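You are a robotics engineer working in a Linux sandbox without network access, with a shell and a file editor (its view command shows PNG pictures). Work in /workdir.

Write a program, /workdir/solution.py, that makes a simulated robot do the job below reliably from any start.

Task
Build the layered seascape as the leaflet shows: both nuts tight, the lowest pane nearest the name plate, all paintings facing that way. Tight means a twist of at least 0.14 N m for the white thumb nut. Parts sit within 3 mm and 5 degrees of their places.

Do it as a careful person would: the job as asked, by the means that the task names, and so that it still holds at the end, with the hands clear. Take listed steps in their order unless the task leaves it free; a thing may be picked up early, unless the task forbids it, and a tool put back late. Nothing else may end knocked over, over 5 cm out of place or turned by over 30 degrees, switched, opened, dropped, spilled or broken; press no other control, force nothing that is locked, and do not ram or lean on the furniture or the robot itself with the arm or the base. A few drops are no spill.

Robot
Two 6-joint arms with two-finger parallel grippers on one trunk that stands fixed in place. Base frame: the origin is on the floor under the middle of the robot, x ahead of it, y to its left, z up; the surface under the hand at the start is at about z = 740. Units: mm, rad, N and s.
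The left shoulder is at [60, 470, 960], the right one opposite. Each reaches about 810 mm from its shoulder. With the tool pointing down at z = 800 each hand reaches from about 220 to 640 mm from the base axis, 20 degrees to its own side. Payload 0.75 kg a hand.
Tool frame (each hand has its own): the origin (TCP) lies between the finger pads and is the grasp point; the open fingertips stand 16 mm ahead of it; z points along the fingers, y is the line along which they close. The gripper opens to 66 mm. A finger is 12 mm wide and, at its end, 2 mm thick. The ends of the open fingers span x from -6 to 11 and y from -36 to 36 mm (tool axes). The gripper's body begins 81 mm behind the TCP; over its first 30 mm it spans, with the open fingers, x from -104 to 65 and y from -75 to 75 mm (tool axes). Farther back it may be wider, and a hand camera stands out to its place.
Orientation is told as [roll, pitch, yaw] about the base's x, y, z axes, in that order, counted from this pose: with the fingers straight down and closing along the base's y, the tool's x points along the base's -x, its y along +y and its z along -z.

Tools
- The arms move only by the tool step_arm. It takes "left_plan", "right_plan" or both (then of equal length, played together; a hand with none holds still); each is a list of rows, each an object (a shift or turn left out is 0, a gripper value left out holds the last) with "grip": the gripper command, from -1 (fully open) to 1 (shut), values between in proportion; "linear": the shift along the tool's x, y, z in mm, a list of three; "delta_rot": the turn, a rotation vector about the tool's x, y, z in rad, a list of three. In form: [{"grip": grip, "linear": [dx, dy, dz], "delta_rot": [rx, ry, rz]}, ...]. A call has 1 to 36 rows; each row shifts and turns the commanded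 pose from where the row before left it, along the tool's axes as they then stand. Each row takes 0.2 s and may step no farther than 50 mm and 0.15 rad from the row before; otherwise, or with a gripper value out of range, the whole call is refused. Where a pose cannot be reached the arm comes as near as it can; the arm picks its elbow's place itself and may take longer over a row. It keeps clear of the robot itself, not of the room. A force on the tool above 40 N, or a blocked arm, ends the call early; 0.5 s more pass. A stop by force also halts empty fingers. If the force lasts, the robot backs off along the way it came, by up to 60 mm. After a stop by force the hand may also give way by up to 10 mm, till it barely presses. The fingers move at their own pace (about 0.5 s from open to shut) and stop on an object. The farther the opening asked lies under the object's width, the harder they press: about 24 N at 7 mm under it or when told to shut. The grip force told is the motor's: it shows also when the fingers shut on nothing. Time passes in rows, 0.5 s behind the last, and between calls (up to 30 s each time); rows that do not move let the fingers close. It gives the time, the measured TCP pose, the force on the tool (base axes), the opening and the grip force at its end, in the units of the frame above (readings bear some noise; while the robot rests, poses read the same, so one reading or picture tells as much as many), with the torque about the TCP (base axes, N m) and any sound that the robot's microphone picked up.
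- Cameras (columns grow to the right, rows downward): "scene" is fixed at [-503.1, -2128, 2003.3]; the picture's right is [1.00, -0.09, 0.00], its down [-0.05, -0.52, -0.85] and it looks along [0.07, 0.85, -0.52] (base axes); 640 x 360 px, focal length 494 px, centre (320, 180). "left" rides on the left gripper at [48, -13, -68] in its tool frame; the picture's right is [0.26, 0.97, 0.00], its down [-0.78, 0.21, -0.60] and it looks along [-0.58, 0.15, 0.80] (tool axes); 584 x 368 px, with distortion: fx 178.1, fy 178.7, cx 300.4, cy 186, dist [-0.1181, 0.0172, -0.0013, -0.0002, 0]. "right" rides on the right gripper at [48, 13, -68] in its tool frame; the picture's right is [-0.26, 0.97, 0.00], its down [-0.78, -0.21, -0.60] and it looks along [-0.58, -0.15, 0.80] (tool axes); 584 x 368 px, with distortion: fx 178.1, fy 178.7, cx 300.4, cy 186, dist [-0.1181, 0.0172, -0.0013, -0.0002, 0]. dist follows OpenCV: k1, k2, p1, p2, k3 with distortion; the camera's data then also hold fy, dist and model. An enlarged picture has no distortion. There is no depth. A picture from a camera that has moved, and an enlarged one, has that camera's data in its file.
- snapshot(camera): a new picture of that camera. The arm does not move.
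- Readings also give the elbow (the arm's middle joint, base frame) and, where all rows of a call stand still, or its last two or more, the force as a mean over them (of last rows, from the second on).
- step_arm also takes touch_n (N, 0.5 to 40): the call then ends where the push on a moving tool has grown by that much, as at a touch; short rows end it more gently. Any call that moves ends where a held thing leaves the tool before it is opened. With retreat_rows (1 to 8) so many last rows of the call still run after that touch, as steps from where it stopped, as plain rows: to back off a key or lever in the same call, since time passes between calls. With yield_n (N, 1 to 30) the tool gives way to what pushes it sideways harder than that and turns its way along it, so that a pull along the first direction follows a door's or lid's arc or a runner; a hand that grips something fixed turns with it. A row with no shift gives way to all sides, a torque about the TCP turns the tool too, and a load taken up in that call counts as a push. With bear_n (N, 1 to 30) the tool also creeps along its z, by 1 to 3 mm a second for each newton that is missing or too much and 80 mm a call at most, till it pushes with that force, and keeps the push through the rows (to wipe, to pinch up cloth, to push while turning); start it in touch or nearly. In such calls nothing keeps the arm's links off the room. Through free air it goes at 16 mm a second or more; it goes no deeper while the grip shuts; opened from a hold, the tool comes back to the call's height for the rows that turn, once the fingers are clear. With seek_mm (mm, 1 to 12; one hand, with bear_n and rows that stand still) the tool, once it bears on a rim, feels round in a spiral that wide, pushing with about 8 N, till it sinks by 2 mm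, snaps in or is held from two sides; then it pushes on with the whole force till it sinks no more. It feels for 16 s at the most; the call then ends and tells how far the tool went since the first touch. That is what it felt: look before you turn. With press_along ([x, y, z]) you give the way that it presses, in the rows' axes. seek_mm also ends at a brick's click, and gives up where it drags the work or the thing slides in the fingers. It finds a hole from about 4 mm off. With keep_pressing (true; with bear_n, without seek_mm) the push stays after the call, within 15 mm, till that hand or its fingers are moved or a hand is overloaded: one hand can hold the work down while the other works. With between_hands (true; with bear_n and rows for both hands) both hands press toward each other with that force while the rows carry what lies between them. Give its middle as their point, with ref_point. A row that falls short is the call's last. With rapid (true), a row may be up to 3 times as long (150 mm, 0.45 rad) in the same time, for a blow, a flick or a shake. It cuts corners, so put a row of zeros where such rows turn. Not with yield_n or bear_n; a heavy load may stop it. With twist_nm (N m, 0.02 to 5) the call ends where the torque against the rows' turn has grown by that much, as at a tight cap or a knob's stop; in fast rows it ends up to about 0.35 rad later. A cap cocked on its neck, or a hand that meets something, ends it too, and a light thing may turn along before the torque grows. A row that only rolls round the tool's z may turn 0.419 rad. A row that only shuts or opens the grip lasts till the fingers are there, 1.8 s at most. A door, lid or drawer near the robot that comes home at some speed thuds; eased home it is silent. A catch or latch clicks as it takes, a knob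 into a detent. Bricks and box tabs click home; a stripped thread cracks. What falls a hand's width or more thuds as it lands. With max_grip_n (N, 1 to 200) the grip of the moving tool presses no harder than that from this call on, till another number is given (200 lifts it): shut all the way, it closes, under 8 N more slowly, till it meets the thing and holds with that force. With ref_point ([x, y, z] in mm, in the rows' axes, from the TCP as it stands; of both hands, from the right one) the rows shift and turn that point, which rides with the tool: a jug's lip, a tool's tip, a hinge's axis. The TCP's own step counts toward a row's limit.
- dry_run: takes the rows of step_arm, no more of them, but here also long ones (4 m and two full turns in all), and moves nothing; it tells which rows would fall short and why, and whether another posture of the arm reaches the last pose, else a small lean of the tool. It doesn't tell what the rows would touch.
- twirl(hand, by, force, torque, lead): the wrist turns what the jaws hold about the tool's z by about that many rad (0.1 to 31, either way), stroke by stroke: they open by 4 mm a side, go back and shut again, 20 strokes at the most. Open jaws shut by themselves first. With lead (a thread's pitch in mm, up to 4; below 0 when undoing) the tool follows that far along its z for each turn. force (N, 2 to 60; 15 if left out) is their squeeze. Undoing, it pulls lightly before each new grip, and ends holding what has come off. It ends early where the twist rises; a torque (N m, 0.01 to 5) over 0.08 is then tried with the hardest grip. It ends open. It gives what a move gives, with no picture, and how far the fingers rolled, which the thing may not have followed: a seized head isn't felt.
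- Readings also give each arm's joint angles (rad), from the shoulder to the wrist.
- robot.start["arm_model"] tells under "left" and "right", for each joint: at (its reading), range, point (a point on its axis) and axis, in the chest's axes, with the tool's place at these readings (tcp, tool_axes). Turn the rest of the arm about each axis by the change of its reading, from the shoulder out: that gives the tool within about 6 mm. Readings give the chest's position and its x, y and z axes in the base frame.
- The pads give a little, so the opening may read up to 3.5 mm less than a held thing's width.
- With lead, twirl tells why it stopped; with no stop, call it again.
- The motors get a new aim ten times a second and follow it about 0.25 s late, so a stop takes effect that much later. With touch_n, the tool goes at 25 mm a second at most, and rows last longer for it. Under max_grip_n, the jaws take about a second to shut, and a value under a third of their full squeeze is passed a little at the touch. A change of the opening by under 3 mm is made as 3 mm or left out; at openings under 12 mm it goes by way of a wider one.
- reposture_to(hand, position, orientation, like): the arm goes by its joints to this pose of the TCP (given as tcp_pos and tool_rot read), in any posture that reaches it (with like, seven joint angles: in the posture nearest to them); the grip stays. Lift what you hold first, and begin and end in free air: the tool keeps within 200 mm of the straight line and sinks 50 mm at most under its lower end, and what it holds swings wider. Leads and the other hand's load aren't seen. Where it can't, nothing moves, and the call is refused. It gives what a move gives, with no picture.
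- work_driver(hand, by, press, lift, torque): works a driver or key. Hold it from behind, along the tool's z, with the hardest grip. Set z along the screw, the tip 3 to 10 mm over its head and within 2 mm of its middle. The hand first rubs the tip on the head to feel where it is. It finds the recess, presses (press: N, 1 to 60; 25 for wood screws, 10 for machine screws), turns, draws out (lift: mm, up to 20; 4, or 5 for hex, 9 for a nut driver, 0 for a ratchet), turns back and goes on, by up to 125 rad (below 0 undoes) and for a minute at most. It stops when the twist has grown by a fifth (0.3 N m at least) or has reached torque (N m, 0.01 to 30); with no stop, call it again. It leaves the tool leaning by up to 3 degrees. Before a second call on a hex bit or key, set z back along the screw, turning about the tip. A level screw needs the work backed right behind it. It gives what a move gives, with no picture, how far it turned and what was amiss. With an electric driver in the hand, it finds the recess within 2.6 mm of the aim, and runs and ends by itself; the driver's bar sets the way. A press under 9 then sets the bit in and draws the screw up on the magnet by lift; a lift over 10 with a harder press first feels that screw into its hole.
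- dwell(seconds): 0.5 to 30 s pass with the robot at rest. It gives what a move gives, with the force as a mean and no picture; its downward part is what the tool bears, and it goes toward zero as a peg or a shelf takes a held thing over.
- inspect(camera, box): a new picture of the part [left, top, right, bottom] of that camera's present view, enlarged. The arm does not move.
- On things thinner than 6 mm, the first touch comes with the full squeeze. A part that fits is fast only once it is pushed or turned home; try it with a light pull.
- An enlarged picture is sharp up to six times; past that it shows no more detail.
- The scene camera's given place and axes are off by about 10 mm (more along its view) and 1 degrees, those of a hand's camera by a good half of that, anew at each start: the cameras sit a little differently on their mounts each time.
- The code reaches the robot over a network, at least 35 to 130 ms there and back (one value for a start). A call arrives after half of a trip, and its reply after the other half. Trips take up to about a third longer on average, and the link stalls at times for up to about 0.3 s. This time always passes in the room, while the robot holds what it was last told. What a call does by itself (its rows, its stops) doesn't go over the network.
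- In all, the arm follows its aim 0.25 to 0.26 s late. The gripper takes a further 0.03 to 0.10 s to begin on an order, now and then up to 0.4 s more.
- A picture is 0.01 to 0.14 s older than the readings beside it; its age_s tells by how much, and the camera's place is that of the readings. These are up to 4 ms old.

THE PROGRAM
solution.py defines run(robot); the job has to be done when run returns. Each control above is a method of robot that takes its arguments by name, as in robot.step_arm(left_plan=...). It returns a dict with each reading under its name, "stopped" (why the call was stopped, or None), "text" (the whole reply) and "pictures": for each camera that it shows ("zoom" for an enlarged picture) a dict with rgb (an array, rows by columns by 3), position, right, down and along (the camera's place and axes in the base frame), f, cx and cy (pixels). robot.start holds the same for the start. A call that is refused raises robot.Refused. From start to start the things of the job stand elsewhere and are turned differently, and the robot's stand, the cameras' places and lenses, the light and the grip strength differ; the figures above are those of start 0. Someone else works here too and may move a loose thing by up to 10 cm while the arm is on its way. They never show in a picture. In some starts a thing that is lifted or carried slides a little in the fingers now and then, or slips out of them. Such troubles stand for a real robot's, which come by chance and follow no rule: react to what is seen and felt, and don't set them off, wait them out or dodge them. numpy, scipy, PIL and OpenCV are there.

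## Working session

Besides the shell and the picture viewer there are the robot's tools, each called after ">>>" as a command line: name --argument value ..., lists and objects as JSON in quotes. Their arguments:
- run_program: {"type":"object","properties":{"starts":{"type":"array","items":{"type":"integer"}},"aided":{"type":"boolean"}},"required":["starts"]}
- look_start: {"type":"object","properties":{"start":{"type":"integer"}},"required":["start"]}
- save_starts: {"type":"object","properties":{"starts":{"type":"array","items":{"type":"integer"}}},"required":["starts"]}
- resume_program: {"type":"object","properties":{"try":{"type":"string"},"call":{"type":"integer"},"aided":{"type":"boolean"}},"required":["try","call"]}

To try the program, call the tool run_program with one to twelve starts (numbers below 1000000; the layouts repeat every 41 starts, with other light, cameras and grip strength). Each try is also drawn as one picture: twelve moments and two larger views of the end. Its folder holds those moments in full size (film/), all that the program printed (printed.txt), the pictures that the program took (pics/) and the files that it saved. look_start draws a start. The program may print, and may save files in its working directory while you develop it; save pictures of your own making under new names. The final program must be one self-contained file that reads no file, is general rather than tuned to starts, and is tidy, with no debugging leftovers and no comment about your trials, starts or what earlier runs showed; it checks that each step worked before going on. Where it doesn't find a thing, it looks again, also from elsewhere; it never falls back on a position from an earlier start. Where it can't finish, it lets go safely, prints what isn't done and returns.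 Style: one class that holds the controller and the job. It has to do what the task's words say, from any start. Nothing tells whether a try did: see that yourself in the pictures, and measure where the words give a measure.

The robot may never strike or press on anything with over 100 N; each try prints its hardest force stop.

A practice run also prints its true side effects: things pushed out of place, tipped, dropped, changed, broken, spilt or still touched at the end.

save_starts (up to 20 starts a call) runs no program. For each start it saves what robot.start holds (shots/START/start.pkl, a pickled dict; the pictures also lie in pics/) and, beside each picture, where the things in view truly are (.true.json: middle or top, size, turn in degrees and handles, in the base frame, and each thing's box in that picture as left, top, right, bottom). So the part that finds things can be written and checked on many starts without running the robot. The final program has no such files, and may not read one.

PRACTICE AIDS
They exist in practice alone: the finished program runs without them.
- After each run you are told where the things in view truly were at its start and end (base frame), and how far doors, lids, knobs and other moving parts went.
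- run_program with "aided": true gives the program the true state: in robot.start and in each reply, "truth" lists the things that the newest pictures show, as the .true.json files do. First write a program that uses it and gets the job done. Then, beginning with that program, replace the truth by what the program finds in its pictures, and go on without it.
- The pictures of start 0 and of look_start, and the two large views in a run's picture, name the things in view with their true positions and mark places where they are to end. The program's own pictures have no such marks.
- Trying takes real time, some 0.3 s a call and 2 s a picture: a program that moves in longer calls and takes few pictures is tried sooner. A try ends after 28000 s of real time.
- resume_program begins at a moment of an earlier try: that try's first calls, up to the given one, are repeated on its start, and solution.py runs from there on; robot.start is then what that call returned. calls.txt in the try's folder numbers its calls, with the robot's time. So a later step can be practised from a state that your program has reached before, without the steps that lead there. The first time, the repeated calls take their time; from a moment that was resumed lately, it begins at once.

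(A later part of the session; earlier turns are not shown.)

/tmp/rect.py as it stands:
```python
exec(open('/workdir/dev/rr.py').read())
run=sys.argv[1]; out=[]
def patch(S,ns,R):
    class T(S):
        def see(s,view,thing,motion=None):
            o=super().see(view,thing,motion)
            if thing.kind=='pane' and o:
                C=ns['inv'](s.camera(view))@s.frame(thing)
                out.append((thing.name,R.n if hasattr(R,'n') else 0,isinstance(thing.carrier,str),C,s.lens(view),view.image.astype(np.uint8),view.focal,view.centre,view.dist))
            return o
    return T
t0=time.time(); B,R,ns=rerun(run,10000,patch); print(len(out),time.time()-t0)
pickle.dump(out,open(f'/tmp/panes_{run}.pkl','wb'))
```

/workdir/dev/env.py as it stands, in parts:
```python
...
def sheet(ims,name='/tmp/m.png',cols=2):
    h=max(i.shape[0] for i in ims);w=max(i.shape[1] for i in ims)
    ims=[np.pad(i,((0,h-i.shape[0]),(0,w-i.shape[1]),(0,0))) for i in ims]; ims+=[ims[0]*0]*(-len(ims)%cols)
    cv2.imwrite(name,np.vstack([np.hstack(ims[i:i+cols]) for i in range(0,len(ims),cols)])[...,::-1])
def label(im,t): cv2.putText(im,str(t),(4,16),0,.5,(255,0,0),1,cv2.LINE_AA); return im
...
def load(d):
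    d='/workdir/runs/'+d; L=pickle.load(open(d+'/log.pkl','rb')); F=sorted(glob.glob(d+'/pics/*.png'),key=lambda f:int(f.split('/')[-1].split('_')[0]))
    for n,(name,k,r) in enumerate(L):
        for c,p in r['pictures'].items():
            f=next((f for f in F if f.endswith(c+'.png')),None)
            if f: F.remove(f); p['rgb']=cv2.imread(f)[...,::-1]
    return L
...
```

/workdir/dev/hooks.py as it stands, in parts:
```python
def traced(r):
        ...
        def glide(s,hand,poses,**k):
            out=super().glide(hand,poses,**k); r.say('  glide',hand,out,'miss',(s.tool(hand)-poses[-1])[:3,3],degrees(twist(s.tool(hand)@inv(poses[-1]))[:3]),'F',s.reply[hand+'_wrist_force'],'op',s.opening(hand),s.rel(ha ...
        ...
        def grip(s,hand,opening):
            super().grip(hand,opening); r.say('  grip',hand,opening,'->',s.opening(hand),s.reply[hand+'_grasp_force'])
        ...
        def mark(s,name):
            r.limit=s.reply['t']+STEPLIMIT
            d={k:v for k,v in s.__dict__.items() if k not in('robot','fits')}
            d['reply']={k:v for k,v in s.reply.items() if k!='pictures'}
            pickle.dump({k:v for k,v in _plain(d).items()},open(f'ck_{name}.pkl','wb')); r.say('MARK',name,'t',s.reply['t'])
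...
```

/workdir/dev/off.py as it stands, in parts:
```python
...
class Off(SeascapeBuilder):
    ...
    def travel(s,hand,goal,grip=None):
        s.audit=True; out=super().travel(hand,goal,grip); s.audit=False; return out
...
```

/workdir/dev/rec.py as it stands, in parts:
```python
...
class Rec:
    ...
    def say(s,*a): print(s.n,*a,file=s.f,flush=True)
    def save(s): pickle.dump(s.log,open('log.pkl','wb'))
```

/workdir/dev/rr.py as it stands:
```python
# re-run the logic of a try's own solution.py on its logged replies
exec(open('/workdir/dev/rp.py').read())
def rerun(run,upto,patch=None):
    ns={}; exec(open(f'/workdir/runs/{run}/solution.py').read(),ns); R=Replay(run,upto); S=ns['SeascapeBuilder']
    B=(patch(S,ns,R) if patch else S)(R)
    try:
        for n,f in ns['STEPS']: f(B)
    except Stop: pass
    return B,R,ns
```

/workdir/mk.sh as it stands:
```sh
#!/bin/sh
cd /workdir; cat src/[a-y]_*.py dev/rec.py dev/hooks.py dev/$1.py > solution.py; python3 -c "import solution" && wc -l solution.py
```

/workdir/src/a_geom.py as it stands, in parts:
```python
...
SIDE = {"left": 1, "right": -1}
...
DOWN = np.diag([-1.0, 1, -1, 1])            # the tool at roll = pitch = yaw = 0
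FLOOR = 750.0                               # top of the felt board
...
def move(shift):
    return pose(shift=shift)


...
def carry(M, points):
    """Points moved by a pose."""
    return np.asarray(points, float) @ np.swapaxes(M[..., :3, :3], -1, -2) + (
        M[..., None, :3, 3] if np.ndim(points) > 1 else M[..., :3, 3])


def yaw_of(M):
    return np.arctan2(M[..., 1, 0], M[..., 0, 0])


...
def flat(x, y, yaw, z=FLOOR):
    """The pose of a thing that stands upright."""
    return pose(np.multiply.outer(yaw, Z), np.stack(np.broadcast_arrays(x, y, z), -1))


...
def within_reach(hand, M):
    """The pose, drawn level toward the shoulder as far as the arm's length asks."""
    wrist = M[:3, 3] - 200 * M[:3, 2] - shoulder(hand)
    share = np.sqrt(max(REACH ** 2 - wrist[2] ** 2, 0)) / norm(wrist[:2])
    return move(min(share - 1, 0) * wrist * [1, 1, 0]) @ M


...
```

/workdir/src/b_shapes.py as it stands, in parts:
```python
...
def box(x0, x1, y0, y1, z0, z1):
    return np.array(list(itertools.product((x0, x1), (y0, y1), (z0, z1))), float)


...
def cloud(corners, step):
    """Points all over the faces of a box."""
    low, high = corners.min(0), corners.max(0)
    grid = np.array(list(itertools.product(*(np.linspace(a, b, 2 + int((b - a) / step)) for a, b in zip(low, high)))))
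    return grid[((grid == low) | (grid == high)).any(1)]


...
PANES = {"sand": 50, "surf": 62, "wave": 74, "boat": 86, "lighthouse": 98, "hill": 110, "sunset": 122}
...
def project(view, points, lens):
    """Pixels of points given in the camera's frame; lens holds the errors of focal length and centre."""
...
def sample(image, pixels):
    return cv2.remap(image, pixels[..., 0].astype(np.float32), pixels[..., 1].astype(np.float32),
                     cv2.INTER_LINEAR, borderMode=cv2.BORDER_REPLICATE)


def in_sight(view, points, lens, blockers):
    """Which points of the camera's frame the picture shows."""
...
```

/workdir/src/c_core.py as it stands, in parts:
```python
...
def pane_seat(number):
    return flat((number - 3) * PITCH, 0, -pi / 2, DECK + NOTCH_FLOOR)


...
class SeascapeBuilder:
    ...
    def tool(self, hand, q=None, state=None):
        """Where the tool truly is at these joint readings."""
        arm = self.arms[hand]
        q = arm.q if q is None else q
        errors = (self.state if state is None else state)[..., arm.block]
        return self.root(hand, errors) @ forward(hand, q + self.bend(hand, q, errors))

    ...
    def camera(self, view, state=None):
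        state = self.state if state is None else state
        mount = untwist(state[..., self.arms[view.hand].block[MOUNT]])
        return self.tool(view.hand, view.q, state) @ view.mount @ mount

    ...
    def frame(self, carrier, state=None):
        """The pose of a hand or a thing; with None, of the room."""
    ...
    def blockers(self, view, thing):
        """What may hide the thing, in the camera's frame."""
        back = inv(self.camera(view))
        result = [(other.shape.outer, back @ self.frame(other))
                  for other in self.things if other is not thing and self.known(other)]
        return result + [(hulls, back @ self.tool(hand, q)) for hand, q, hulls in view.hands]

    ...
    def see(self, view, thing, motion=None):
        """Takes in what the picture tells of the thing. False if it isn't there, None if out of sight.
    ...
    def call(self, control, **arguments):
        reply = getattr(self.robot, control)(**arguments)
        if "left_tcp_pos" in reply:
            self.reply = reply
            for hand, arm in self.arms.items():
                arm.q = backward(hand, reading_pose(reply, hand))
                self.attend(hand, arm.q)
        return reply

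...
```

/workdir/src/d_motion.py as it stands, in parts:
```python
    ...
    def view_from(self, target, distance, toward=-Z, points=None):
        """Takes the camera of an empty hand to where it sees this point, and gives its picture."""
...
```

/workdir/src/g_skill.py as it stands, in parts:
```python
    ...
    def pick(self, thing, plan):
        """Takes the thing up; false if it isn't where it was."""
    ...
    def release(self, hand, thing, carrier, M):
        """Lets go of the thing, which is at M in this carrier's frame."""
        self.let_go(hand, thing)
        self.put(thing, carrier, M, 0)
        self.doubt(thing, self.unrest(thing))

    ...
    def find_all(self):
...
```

```bash
cd /workdir && cat /tmp/o1.txt /tmp/o2.txt | tail -n 6; cat > /tmp/rect2.py <<'EOF'
exec(open('/workdir/dev/env.py').read())
def rect(o,y=-2.5,S=2.2):
    name,n,held,C,lens,img,f,c,d=o; h=PANES[name.split()[0]]; v=Record(focal=f,centre=c,dist=d)
    x,z=np.meshgrid(np.arange(-66,66,1/S),np.arange(h+6,-6,-1/S)); P=np.dstack([x,0*x+y,z])
    return sample(img,project(v,carry(C,P),lens))
if __name__=='__main__':
  ims=[]
  for run in ('024_start128','024_start132'):
    O=pickle.load(open(f'/tmp/panes_{run}.pkl','rb'))
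    for name in PANES:
        def sc(o):
            e=inv(o[3])[:3,3]-[0,0,PANES[name]/2]; return -e[1]/norm(e)**2*o[6][0]
        os_=[o for o in O if o[0]==name+' pane']; o=max([o for o in os_ if o[2]],key=sc); ims.append(label(rect(o).copy(),f'{o[1]}'))
  sheet(ims,cols=7)
EOF
python3 /tmp/rect2.py
```

```text
70 80.92704105377197
73 85.74781823158264
```

View /tmp/m.png

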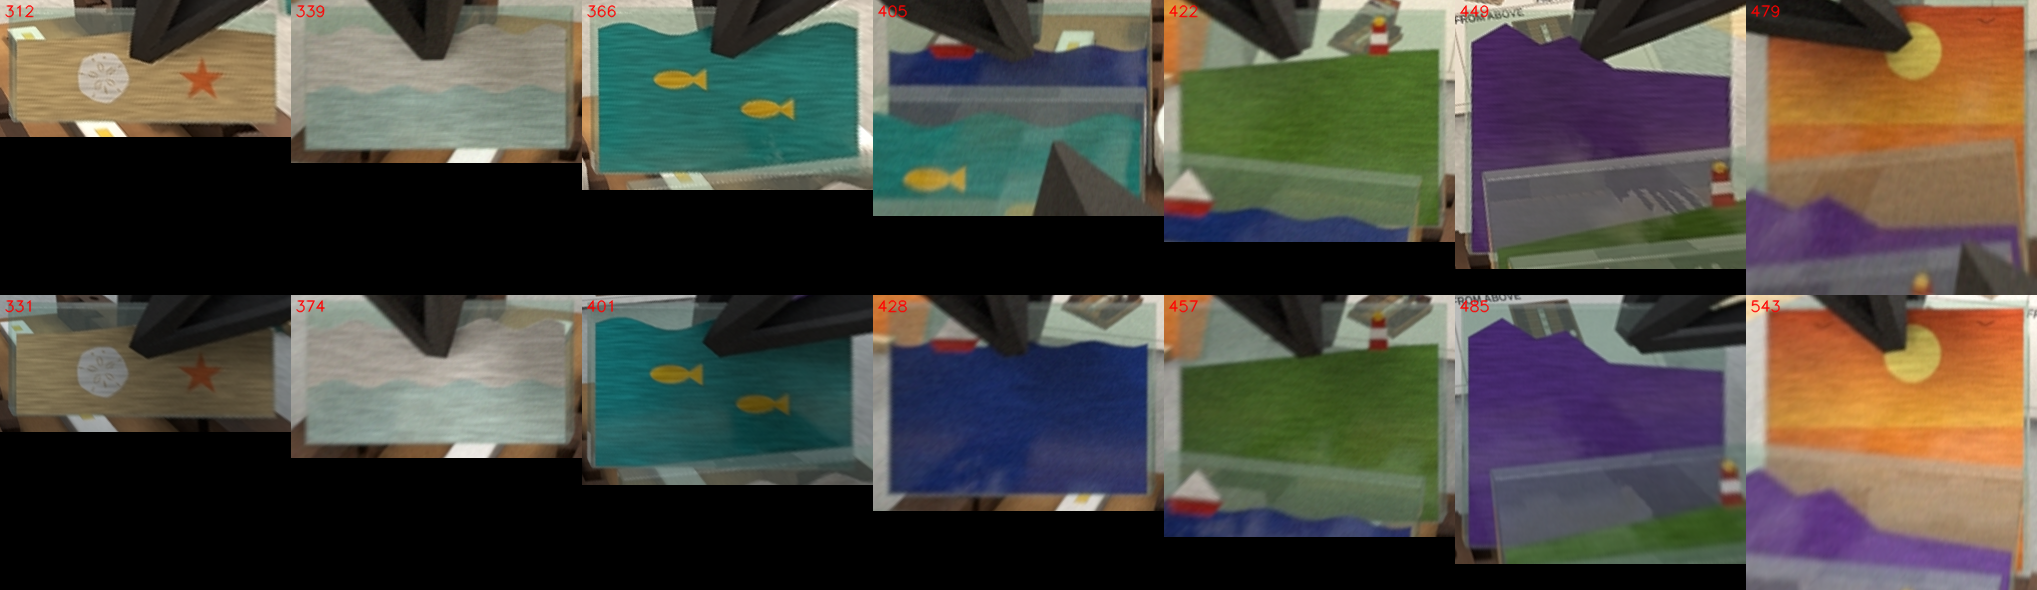

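```bash
cd /workdir && cat > /tmp/rect3.py <<'EOF'
exec(open('/workdir/dev/rr.py').read())
exec(open('/tmp/rect2.py').read().split("if __name__")[0])
run='024_start128'; V=[]
def patch(S,ns,R):
    class T(S):
        def photograph(s,*a,**k):
            v=super().photograph(*a,**k); V.append(v); return v
    return T
B,R,ns=rerun(run,130,patch); ims=[]
for sign in (1,-1):
  for p in B.panes:
    best=(-9,None)
    for v in V:
        C=inv(B.camera(v))@B.frame(p); e=inv(C)[:3,3]-p.shape.middle
        pts=carry(C,p.shape.cloud[::7]); s=in_sight(v,pts,B.lens(v),B.blockers(v,p)).mean()**2*sign*e[1]/norm(e)**2*v.focal[0]
        if s>best[0]: best=s,(p.name,0,0,C,B.lens(v),v.image.astype(np.uint8),v.focal,v.centre,v.dist)
    ims.append(label(rect(best[1]).copy(),f'{best[0]:.2f}'))
sheet(ims,cols=7)
EOF
python3 /tmp/rect3.py
```

```text
(no output)
```

View /tmp/m.png

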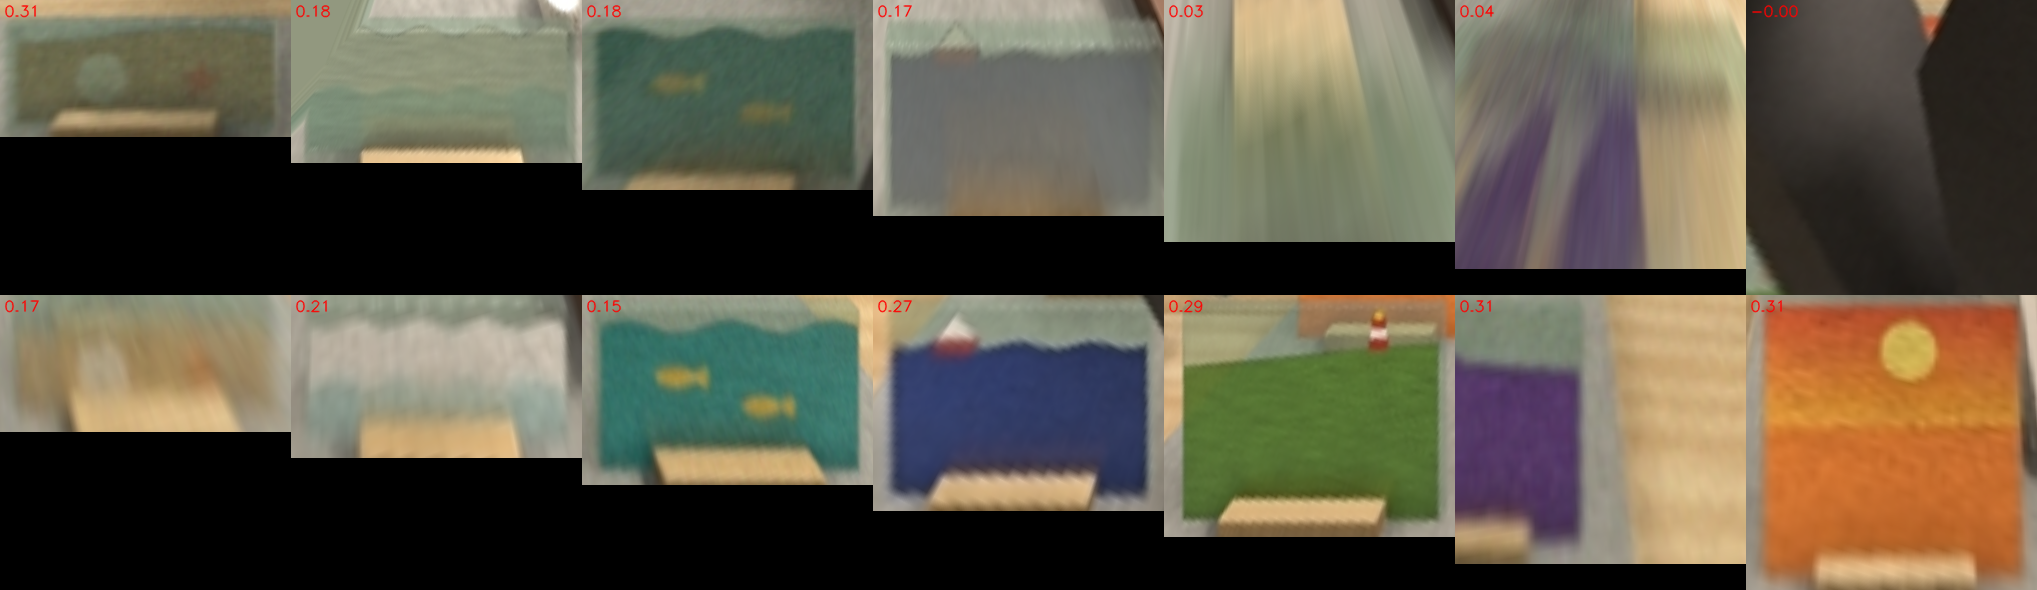

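```bash
cd /workdir && export OMP_NUM_THREADS=1; (for s in 125 142 153 161 ; do timeout 140 python3 /tmp/rect.py 024_start$s; done > /tmp/o1.txt 2>&1 & for s in 133 137 147 123; do timeout 140 python3 /tmp/rect.py 024_start$s; done > /tmp/o2.txt 2>&1; wait); cat /tmp/o1.txt /tmp/o2.txt; du -sh /tmp/panes*
```

```text
109 134.95374822616577
91 119.9212896823883
78 105.68342614173889
82 94.21994543075562
Traceback (most recent call last):
  File "/tmp/rect.py", line 12, in <module>
    t0=time.time(); B,R,ns=rerun(run,10000,patch); print(len(out),time.time()-t0)
                           ~~~~~^^^^^^^^^^^^^^^^^
  File "<string>", line 7, in rerun
  File "<string>", line 1889, in <lambda>
  File "<string>", line 1706, in mount
  File "<string>", line 1694, in stage
RuntimeError: no hand can take the sunset pane to its place
Traceback (most recent call last):
  File "/tmp/rect.py", line 12, in <module>
    t0=time.time(); B,R,ns=rerun(run,10000,patch); print(len(out),time.time()-t0)
                           ~~~~~^^^^^^^^^^^^^^^^^
  File "<string>", line 7, in rerun
  File "<string>", line 1889, in <lambda>
  File "<string>", line 1706, in mount
  File "<string>", line 1694, in stage
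RuntimeError: no hand can take the sunset pane to its place
68 127.92652702331543
Traceback (most recent call last):
  File "/tmp/rect.py", line 12, in <module>
    t0=time.time(); B,R,ns=rerun(run,10000,patch); print(len(out),time.time()-t0)
                           ~~~~~^^^^^^^^^^^^^^^^^
  File "<string>", line 7, in rerun
  File "<string>", line 1889, in <lambda>
  File "<string>", line 1706, in mount
  File "<string>", line 1694, in stage
RuntimeError: no hand can take the hill pane to its place
68M	/tmp/panes_024_start125.pkl
44M	/tmp/panes_024_start128.pkl
46M	/tmp/panes_024_start132.pkl
57M	/tmp/panes_024_start142.pkl
43M	/tmp/panes_024_start147.pkl
49M	/tmp/panes_024_start153.pkl
51M	/tmp/panes_024_start161.pkl
```

```bash
cd /workdir && cat > /tmp/comp.py <<'EOF'
exec(open('/tmp/rect2.py').read().split("if __name__")[0])
S=4; R={n:[] for n in PANES}
for f in sorted(glob.glob('/tmp/panes_024*.pkl')):
    for o in pickle.load(open(f,'rb')):
        name=o[0].split()[0]; e=inv(o[3])[:3,3]-[0,0,PANES[name]/2]; sc=-e[1]/norm(e)**2*o[6][0]
        if sc>0.8:
            im=rect(o,S=S).astype(np.float32); h=PANES[name]
            ref=np.median(im[int((6+h*(.35 if name in('sand','surf','wave','sunset') else .4))*S):int((6+h*.5)*S),10*S:60*S])
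            R[name].append((sc,o[2],im/ref))
ims=[]
for n,L in R.items():
    A=np.array([l[2] for l in L]); med=np.percentile(A,60,axis=0); print(n,len(L))
    # keep the half that agrees best, aligned by shift
    g=lambda a:cv2.GaussianBlur(a.mean(2).astype(np.float32),(0,0),1.5)
    out=[]
    for a in A:
        W=np.eye(2,3,dtype=np.float32)
        try: cc,W=cv2.findTransformECC(g(med),g(a),W,cv2.MOTION_TRANSLATION)
        except cv2.error: continue
        if abs(W[:,2]).max()<12: out.append((cc,cv2.warpAffine(a,W,a.shape[1::-1],flags=cv2.WARP_INVERSE_MAP|1,borderMode=cv2.BORDER_REPLICATE)))
    med=np.percentile([o[1] for o in out],60,axis=0); med=(med/np.percentile(med,99)*255).clip(0,255).astype(np.uint8).copy(); h=PANES[n]
    np.save(f'/tmp/comp_{n}.npy',med)
    for x in range(-60,61,10):
        for z in range(0,h+6,10): cv2.circle(med,(int((x+66)*S),int((h+6-z)*S)),2 if x%50 or z%50 else 4,(255,0,255),-1)
    ims.append(med)
sheet(ims[:6],cols=3); sheet(ims[6:],'/tmp/m2.png',1)
EOF
python3 /tmp/comp.py
```

```text
sand 22
surf 24
wave 26
boat 23
lighthouse 16
hill 3Traceback (most recent call last):
  File "/tmp/comp.py", line 12, in <module>
    A=np.array([l[2] for l in L]); med=np.percentile(A,60,axis=0); print(n,len(L))
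                                       ~~~~~~~~~~~~~^^^^^^^^^^^^^
    return _quantile_unchecked(
        a, q, axis, out, overwrite_input, method, keepdims, weights)
    return _ureduce(a,
                    func=_quantile_ureduce_func,
    ...<5 lines>...
                    overwrite_input=overwrite_input,
                    method=method)
    r = func(a, **kwargs)
    result = _quantile(arr,
                       quantiles=q,
    ...<2 lines>...
                       out=out,
                       weights=wgt)
    slices_having_nans = np.isnan(arr[-1, ...])
                                  ~~~^^^^^^^^^
IndexError: index -1 is out of bounds for axis 0 with size 0
```

View /tmp/m.png

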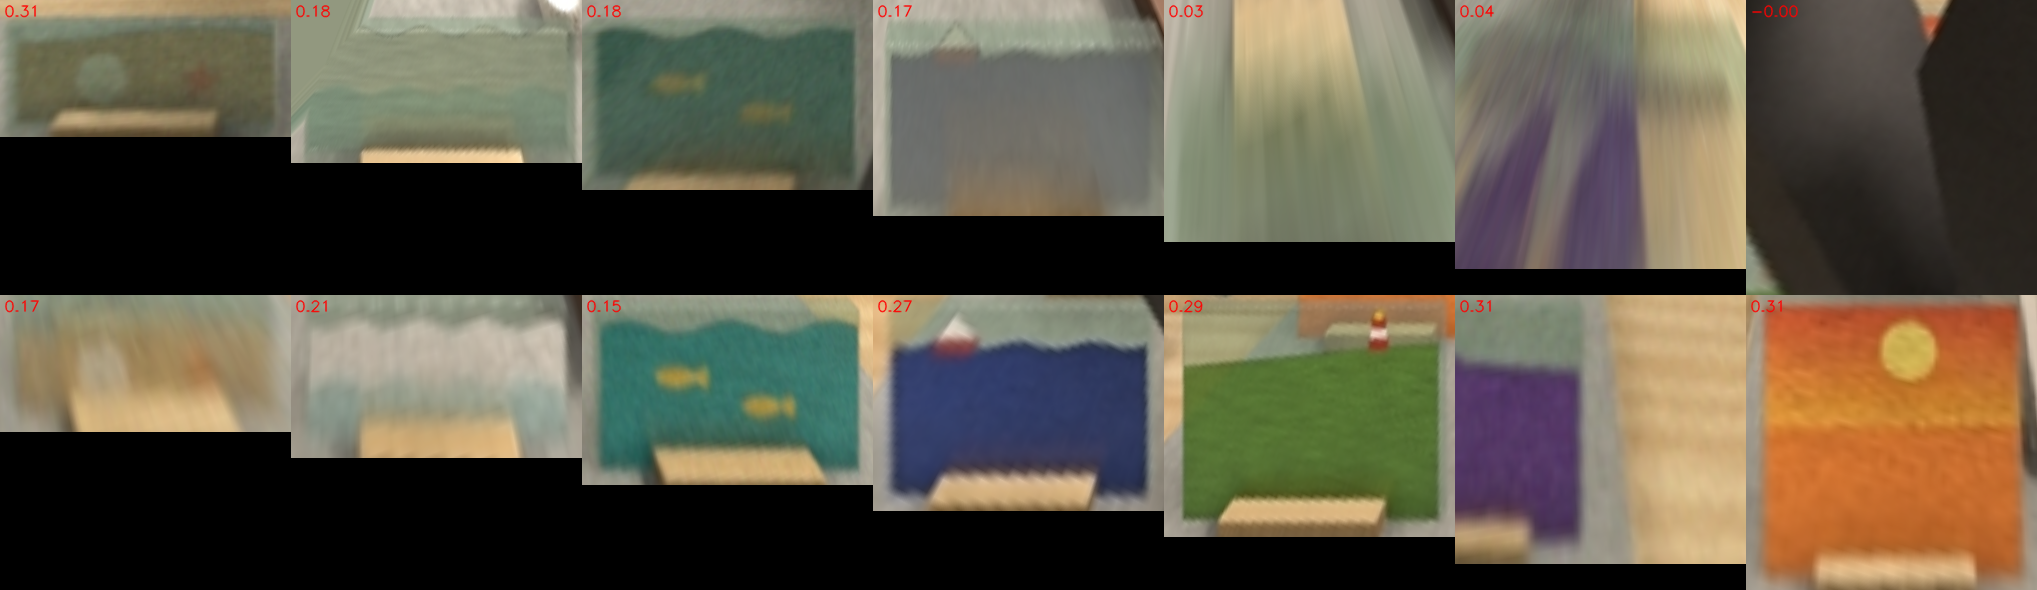

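View /tmp/m2.png

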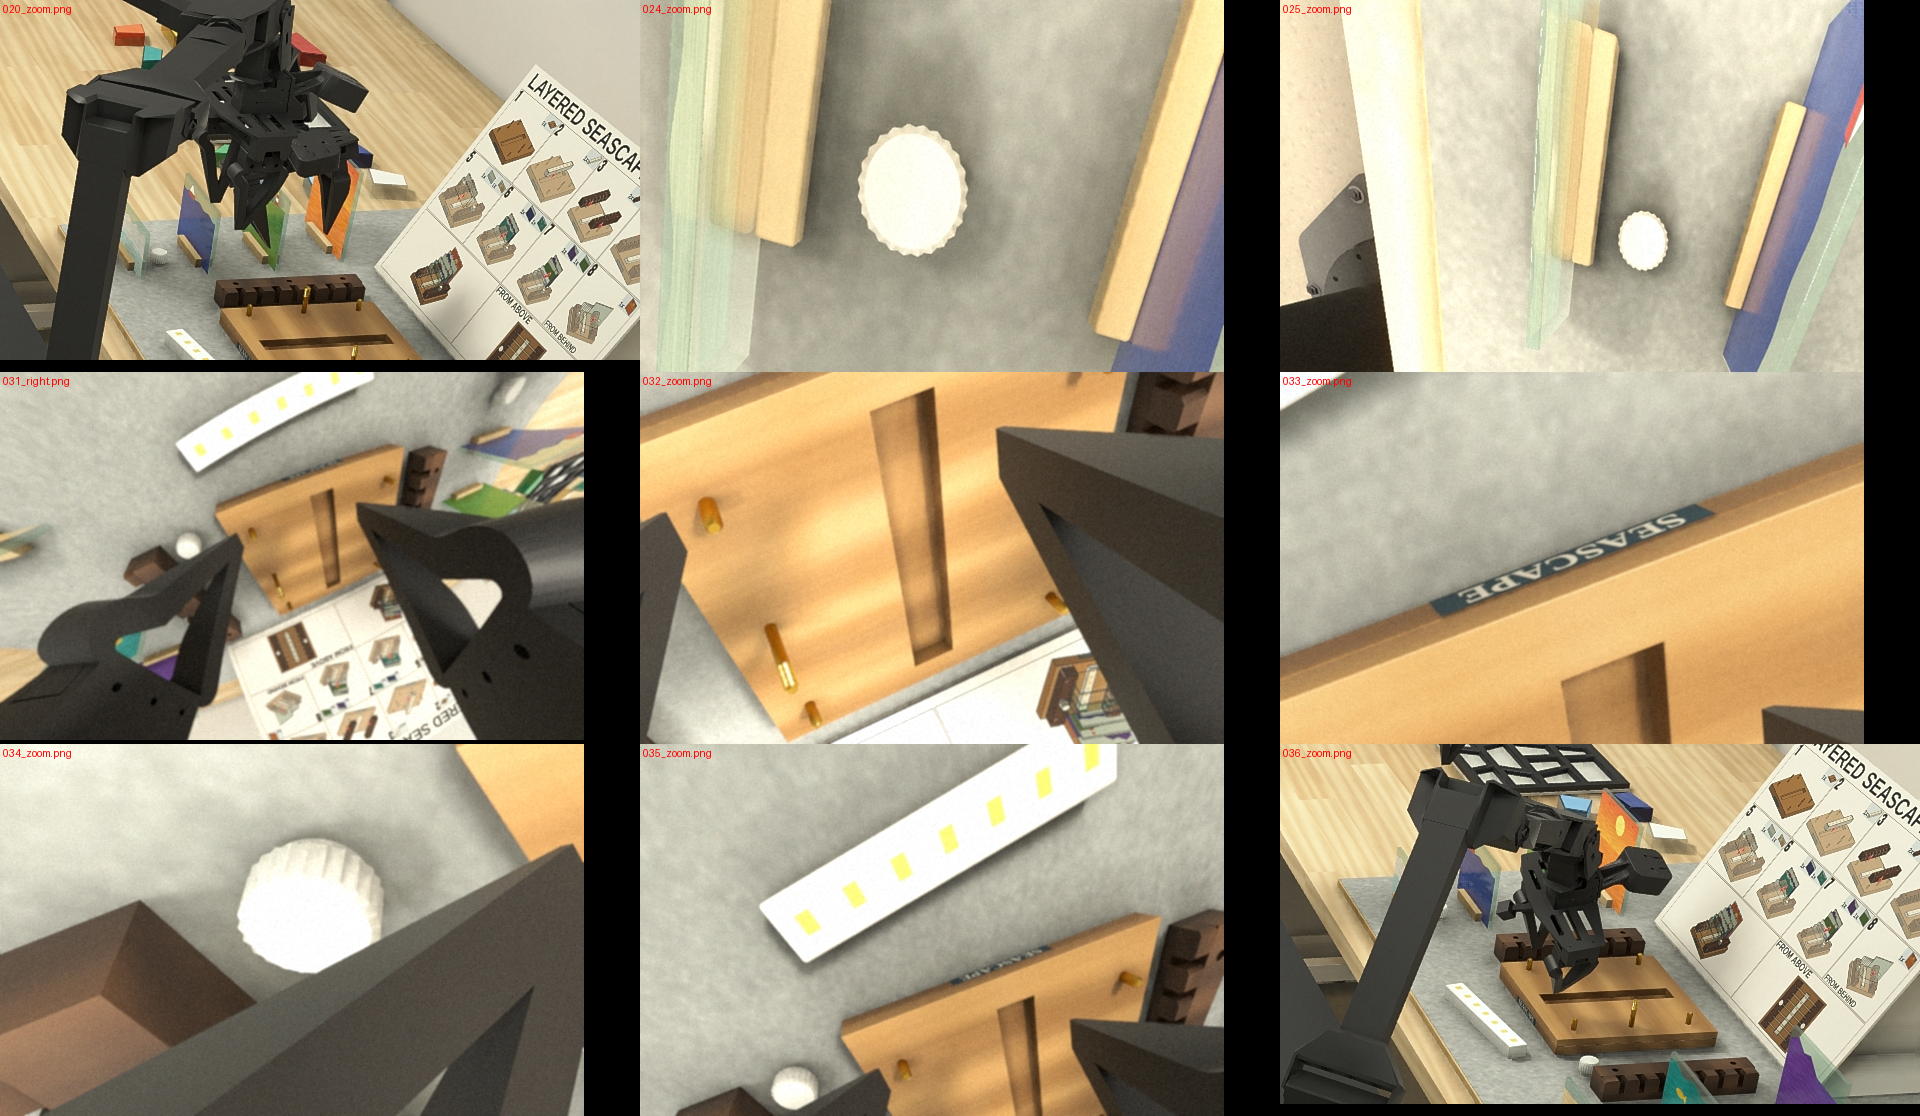

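```bash
cd /workdir && sed -i 's/if sc>0.8:/if sc>{"hill":0.5,"sunset":0.4}.get(name,0.8):/; s/^sheet(ims.*/sheet(ims,cols=4)/' /tmp/comp.py && python3 /tmp/comp.py
```

```text
sand 22
surf 24
wave 26
boat 23
lighthouse 16
hill 28
sunset 28
```

View /tmp/m.png

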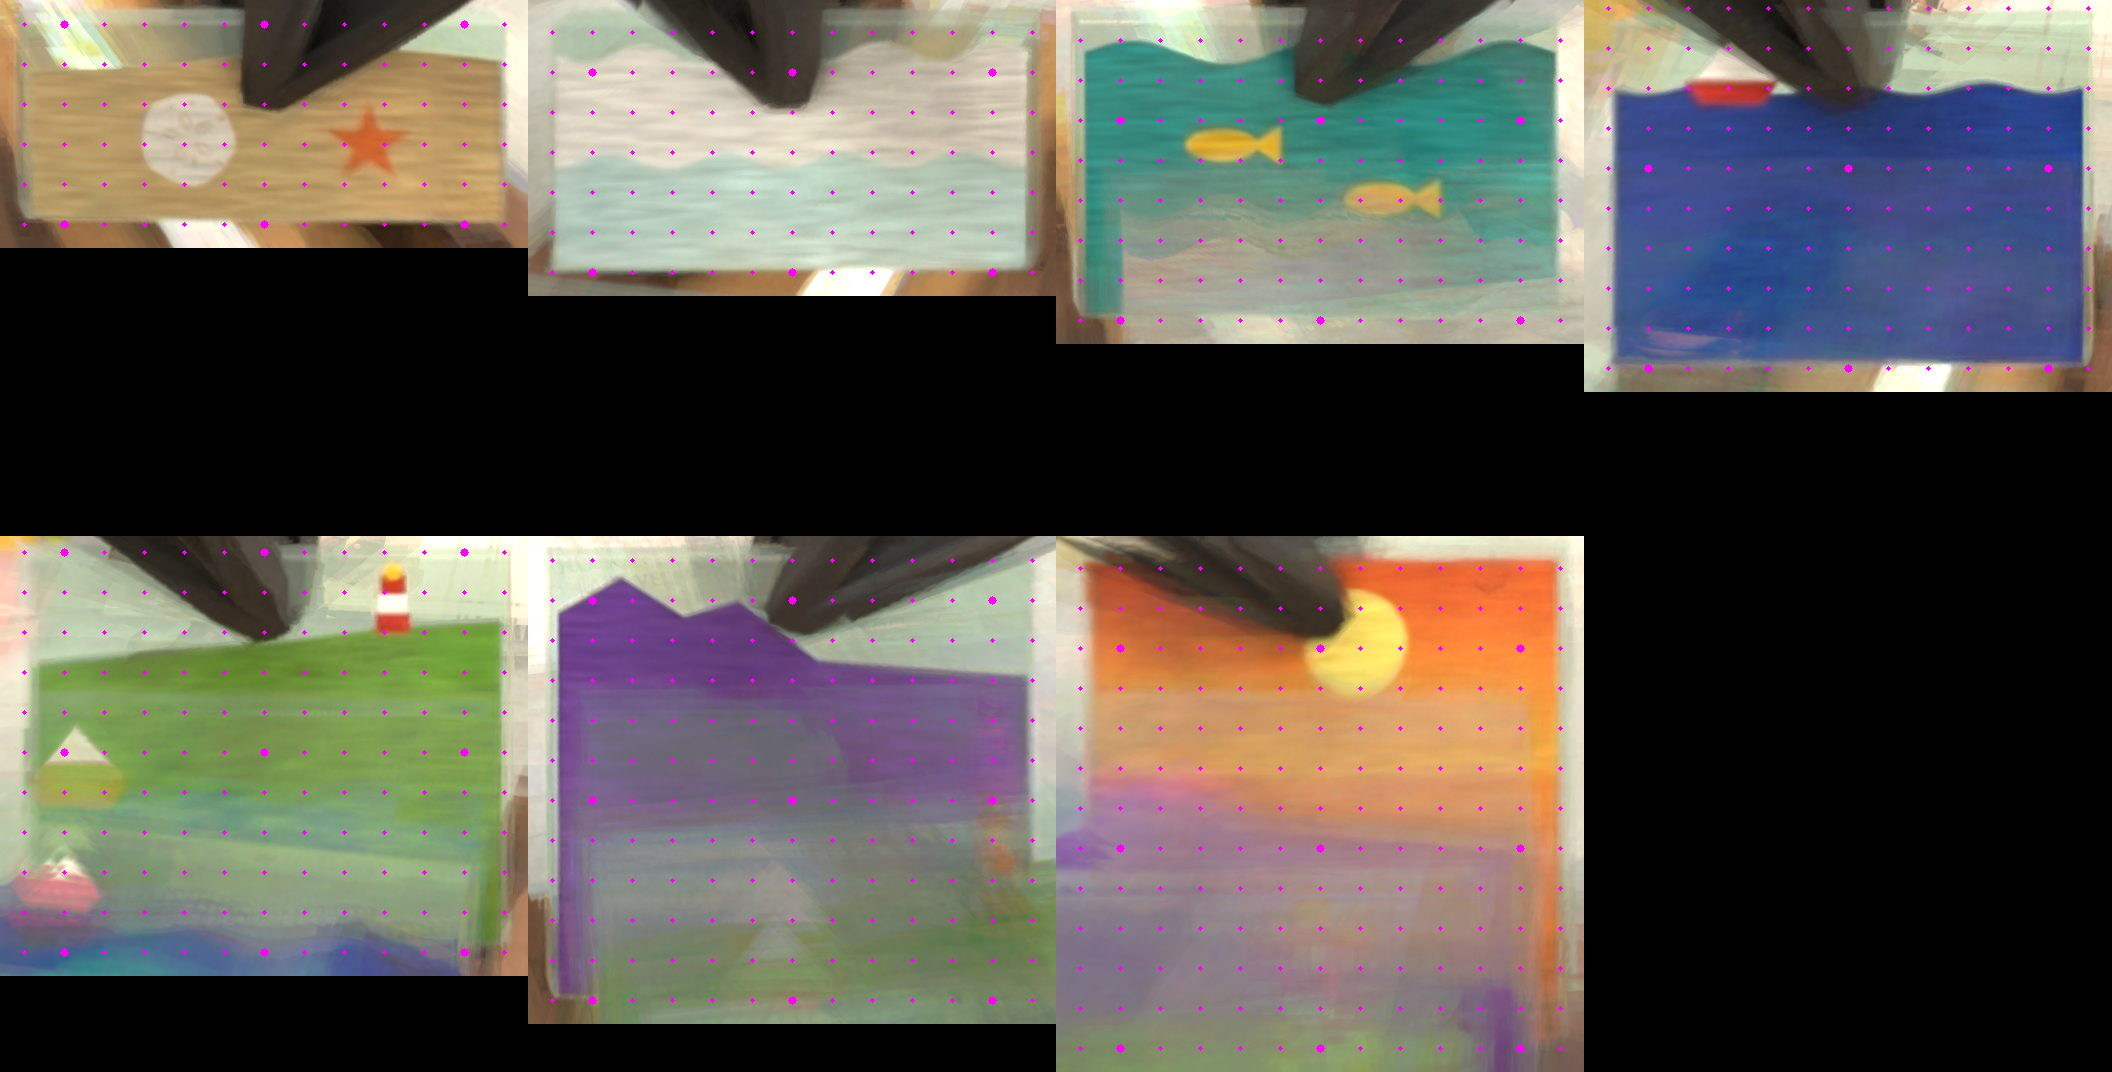

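```bash
cd /workdir
for d in runs/02[0-4]_*; do awk -v d=$(basename $d) '/TAKE_HOLD (base|light|rail|nut|sand|surf|wave|boat|hill|sunset)/{w=$3} /TAKE_HOLD -> True/{n=$1; k++} /STOPPED.*left the tool/{printf "%s %s grasp#%d +%d calls, %s %s %s\n", d,w,k,$1-n,$6,$7,$8}' $d/log.txt; done; grep -h "TRUE wave" runs/024_start162/log.txt | tail -n 2 | cut -c1-150; grep -h "tilt" runs/02[0-3]*/log.txt | grep pane | awk '{print $3,$5,$6,$7,$11,$12,$13}' | grep -v "tilt=\(5\|10\|15\)$" | sort | uniq | head
```

```text
020_start42 light grasp#1 +2 calls, row 7 (left
020_start47 light grasp#1 +1 calls, row 5 (left
020_start49 nut grasp#6 +19 calls, row 7 (left
020_start50 nut grasp#7 +29 calls, row 7 (left
020_start52 nut grasp#6 +30 calls, row 15 (left
021_start42 nut grasp#6 +62 calls, row 6 (left
021_start44 nut grasp#6 +37 calls, row 14 (right
021_start45 nut grasp#5 +45 calls, row 1 (left
021_start45 nut grasp#5 +53 calls, row 6 (left
021_start45 nut grasp#5 +61 calls, row 5 (left
021_start45 nut grasp#6 +41 calls, row 6 (right
021_start49 nut grasp#8 +39 calls, row 15 (right
021_start50 nut grasp#8 +42 calls, row 16 (left
021_start50 nut grasp#8 +60 calls, row 5 (left
021_start55 nut grasp#7 +44 calls, row 16 (left
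021_start59 base grasp#5 +2 calls, row 8 (left
021_start78 rail grasp#2 +1 calls, row 5 (right
021_start78 base grasp#5 +2 calls, row 28 (right
022_start44 nut grasp#6 +10 calls, row 7 (right
022_start45 hill grasp#15 +1 calls, row 5 (right
022_start49 light grasp#1 +1 calls, row 5 (left
022_start49 light grasp#2 +2 calls, row 5 (left
023_start84 nut grasp#15 +2 calls, row 15 (left
023_start87 rail grasp#3 +1 calls, row 6 (right
023_start87 wave grasp#13 +1 calls, row 5 (right
024_start125 wave grasp#11 +1 calls, row 5 (right
024_start153 rail grasp#2 +1 calls, row 5 (right
024_start153 wave grasp#11 +1 calls, row 5 (right
024_start153 sunset grasp#18 +1 calls, row 5 (left
024_start162 rail grasp#5 +1 calls, row 5 (left
024_start162 wave grasp#15 +2 calls, row 4 (right
6     TRUE wave pane [516.0, -250.0, 787.0] yaw -90.0 z [750.0, 824.0] tilt=0
438     TRUE wave pane [551.0, -247.0, 760.0] yaw -86.0 z [750.0, 770.0] tilt=102
boat [278.0, 328.0, 978.0] [905.0, 1051.0] tilt=64
boat [278.0, 328.0, 979.0] [906.0, 1052.0] tilt=64
boat [279.0, 328.0, 977.0] [905.0, 1050.0] tilt=64
boat [279.0, 328.0, 978.0] [905.0, 1050.0] tilt=64
boat [279.0, 328.0, 978.0] [905.0, 1051.0] tilt=64
boat [279.0, 328.0, 980.0] [907.0, 1052.0] tilt=64
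boat [279.0, 328.0, 980.0] [907.0, 1053.0] tilt=64
boat [281.0, 326.0, 967.0] [896.0, 1038.0] tilt=40
boat [281.0, 327.0, 967.0] [895.0, 1038.0] tilt=40
boat [374.0, 406.0, 764.0] [762.0, 767.0] tilt=90
```

```bash
cd /workdir && cat dev/rec.py; cat > dev/k1.py <<'EOF'
def dump(B,p):
    plan=B.plan(p)
    if not B.pick(p,plan): return
    h=plan.hand; k=B.panes.index(p)//2
    B.travel(h,flat(330+70*k,carry(B.frame(B.board),[-200,500*SIDE[h],0])[1],0,850+p.shape.corners[:,2].max()-50)@DOWN)
    B.arms[h].held=None; B.grip(h,40); p.pose=None; p.carrier=None
def drop(B,p,rng,r):
    "lets the pane fall on its way to the base"
    plan=B.plan(p,B.frame(B.base)@move(-100*X)@pane_seat(3)[None])
    if not (plan.cost<np.inf and B.pick(p,plan)): return None
    h=plan.hand; here=B.tool(h); far=rng.choice([0,0,10,40,90]); way=(B.frame(B.base)@move(-100*X)-here)[:3,3]*[1,1,0]
    there=move(way/norm(way)*far+[rng.choice([-1,1])*rng.uniform(3,9),0,far/3])@here
    B.arms[h].held=None; B.glide(h,[within_reach(h,there)],pace=0.5); B.grip(h,21); r.say('DROPPED',p.name,far); return h
def run(robot):
    r=Rec(robot); seed=int(abs(r.start['left_tcp_pos'][0]*10+r.start['right_tcp_pos'][1]*1000)); rng=np.random.default_rng(seed)
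    import os; level=int(os.getcwd().split('start')[-1])%4 if 'start' in os.getcwd() else seed%4; data=[]
    try:
        B=traced(r); r.limit=900; B.find_all(); B.mark('found')
        for p in B.panes if level<2 else ():
            M=B.frame(p); w=B.view_from(carry(M,p.shape.middle),150,X-0.9*Z)
            if w is None: continue
            B.see(w,B.board); v=B.photograph(w.hand,carry(M,box(-62,62,-12,12,0,p.shape.corners[:,2].max()))); B.see(v,B.board)
            data.append(('front',p.name,inv(B.camera(v))@B.frame(p),B.lens(v),v))
        for p in B.panes[:2*level]:
            try: dump(B,p)
            except LookupError: r.say('slipped')
        for p in B.panes[2*level:2*level+2]:
            h=drop(B,p,rng,r)
            if h is None: continue
            last=B.frame(p); B.release(h,p,None,flat(*last[:2,3],yaw_of(last))); p.pose=None; V=[]
            for way in (X,Y,-Y,-X):
                v=B.view_from(np.r_[last[:2,3],FLOOR+20],250,way-2.5*Z)
                if v is not None: B.see(v,B.board); V.append(v)
            B.mark('drop_'+p.name.split()[0]); T=[t for t in r.log[-1][2].get('truth') or [] if t['name']==p.name]
            data.append(('drop',p.name,last,T,V))
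    except (Exception,KeyboardInterrupt): traceback.print_exc(limit=-2); r.say(traceback.format_exc())
    finally:
        for d in data:
            for v in (d[-1] if d[0]=='drop' else [d[-1]]): v.image=v.image.astype(np.uint8); v.__dict__.pop('ov',None)
        pickle.dump(data,open('data.pkl','wb')); r.save()
EOF
./mk.sh k1
```

```text
import pickle, time, traceback
np.set_printoptions(suppress=True,linewidth=190,precision=2)
def pp(M):
    t=twist(M); return f"({t[3]:.1f},{t[4]:.1f},{t[5]:.1f}|{degrees(t[0]):.1f},{degrees(t[1]):.1f},{degrees(t[2]):.1f})"
class Rec:
    def __init__(s,r):
        s.r=r; s.start=r.start; s.Refused=r.Refused; s.log=[('start',{},s.slim(r.start))]; s.n=0; s.limit=1e9; s.f=open('log.txt','w')
    def slim(s,r): return {**r,'pictures':{c:{k:v for k,v in p.items() if k!='rgb'} for c,p in (r.get('pictures') or {}).items()}}
    def __getattr__(s,name):
        def f(**k):
            r=getattr(s.r,name)(**k); s.n+=1; s.log.append((name,k,s.slim(r)))
            if r.get('t',0)>s.limit: raise KeyboardInterrupt('dev time limit')
            if r.get('stopped'): s.say('STOPPED',name,r['stopped'])
            for l in r['text'].split('\n'):
                if l and not l.startswith(('t:','left_','right_','chest','left joints','right joints')) and name not in('snapshot','inspect'): s.say('  TEXT',l[:200])
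            return r
        return f
    def say(s,*a): print(s.n,*a,file=s.f,flush=True)
    def save(s): pickle.dump(s.log,open('log.pkl','wb'))
1927 solution.py
```

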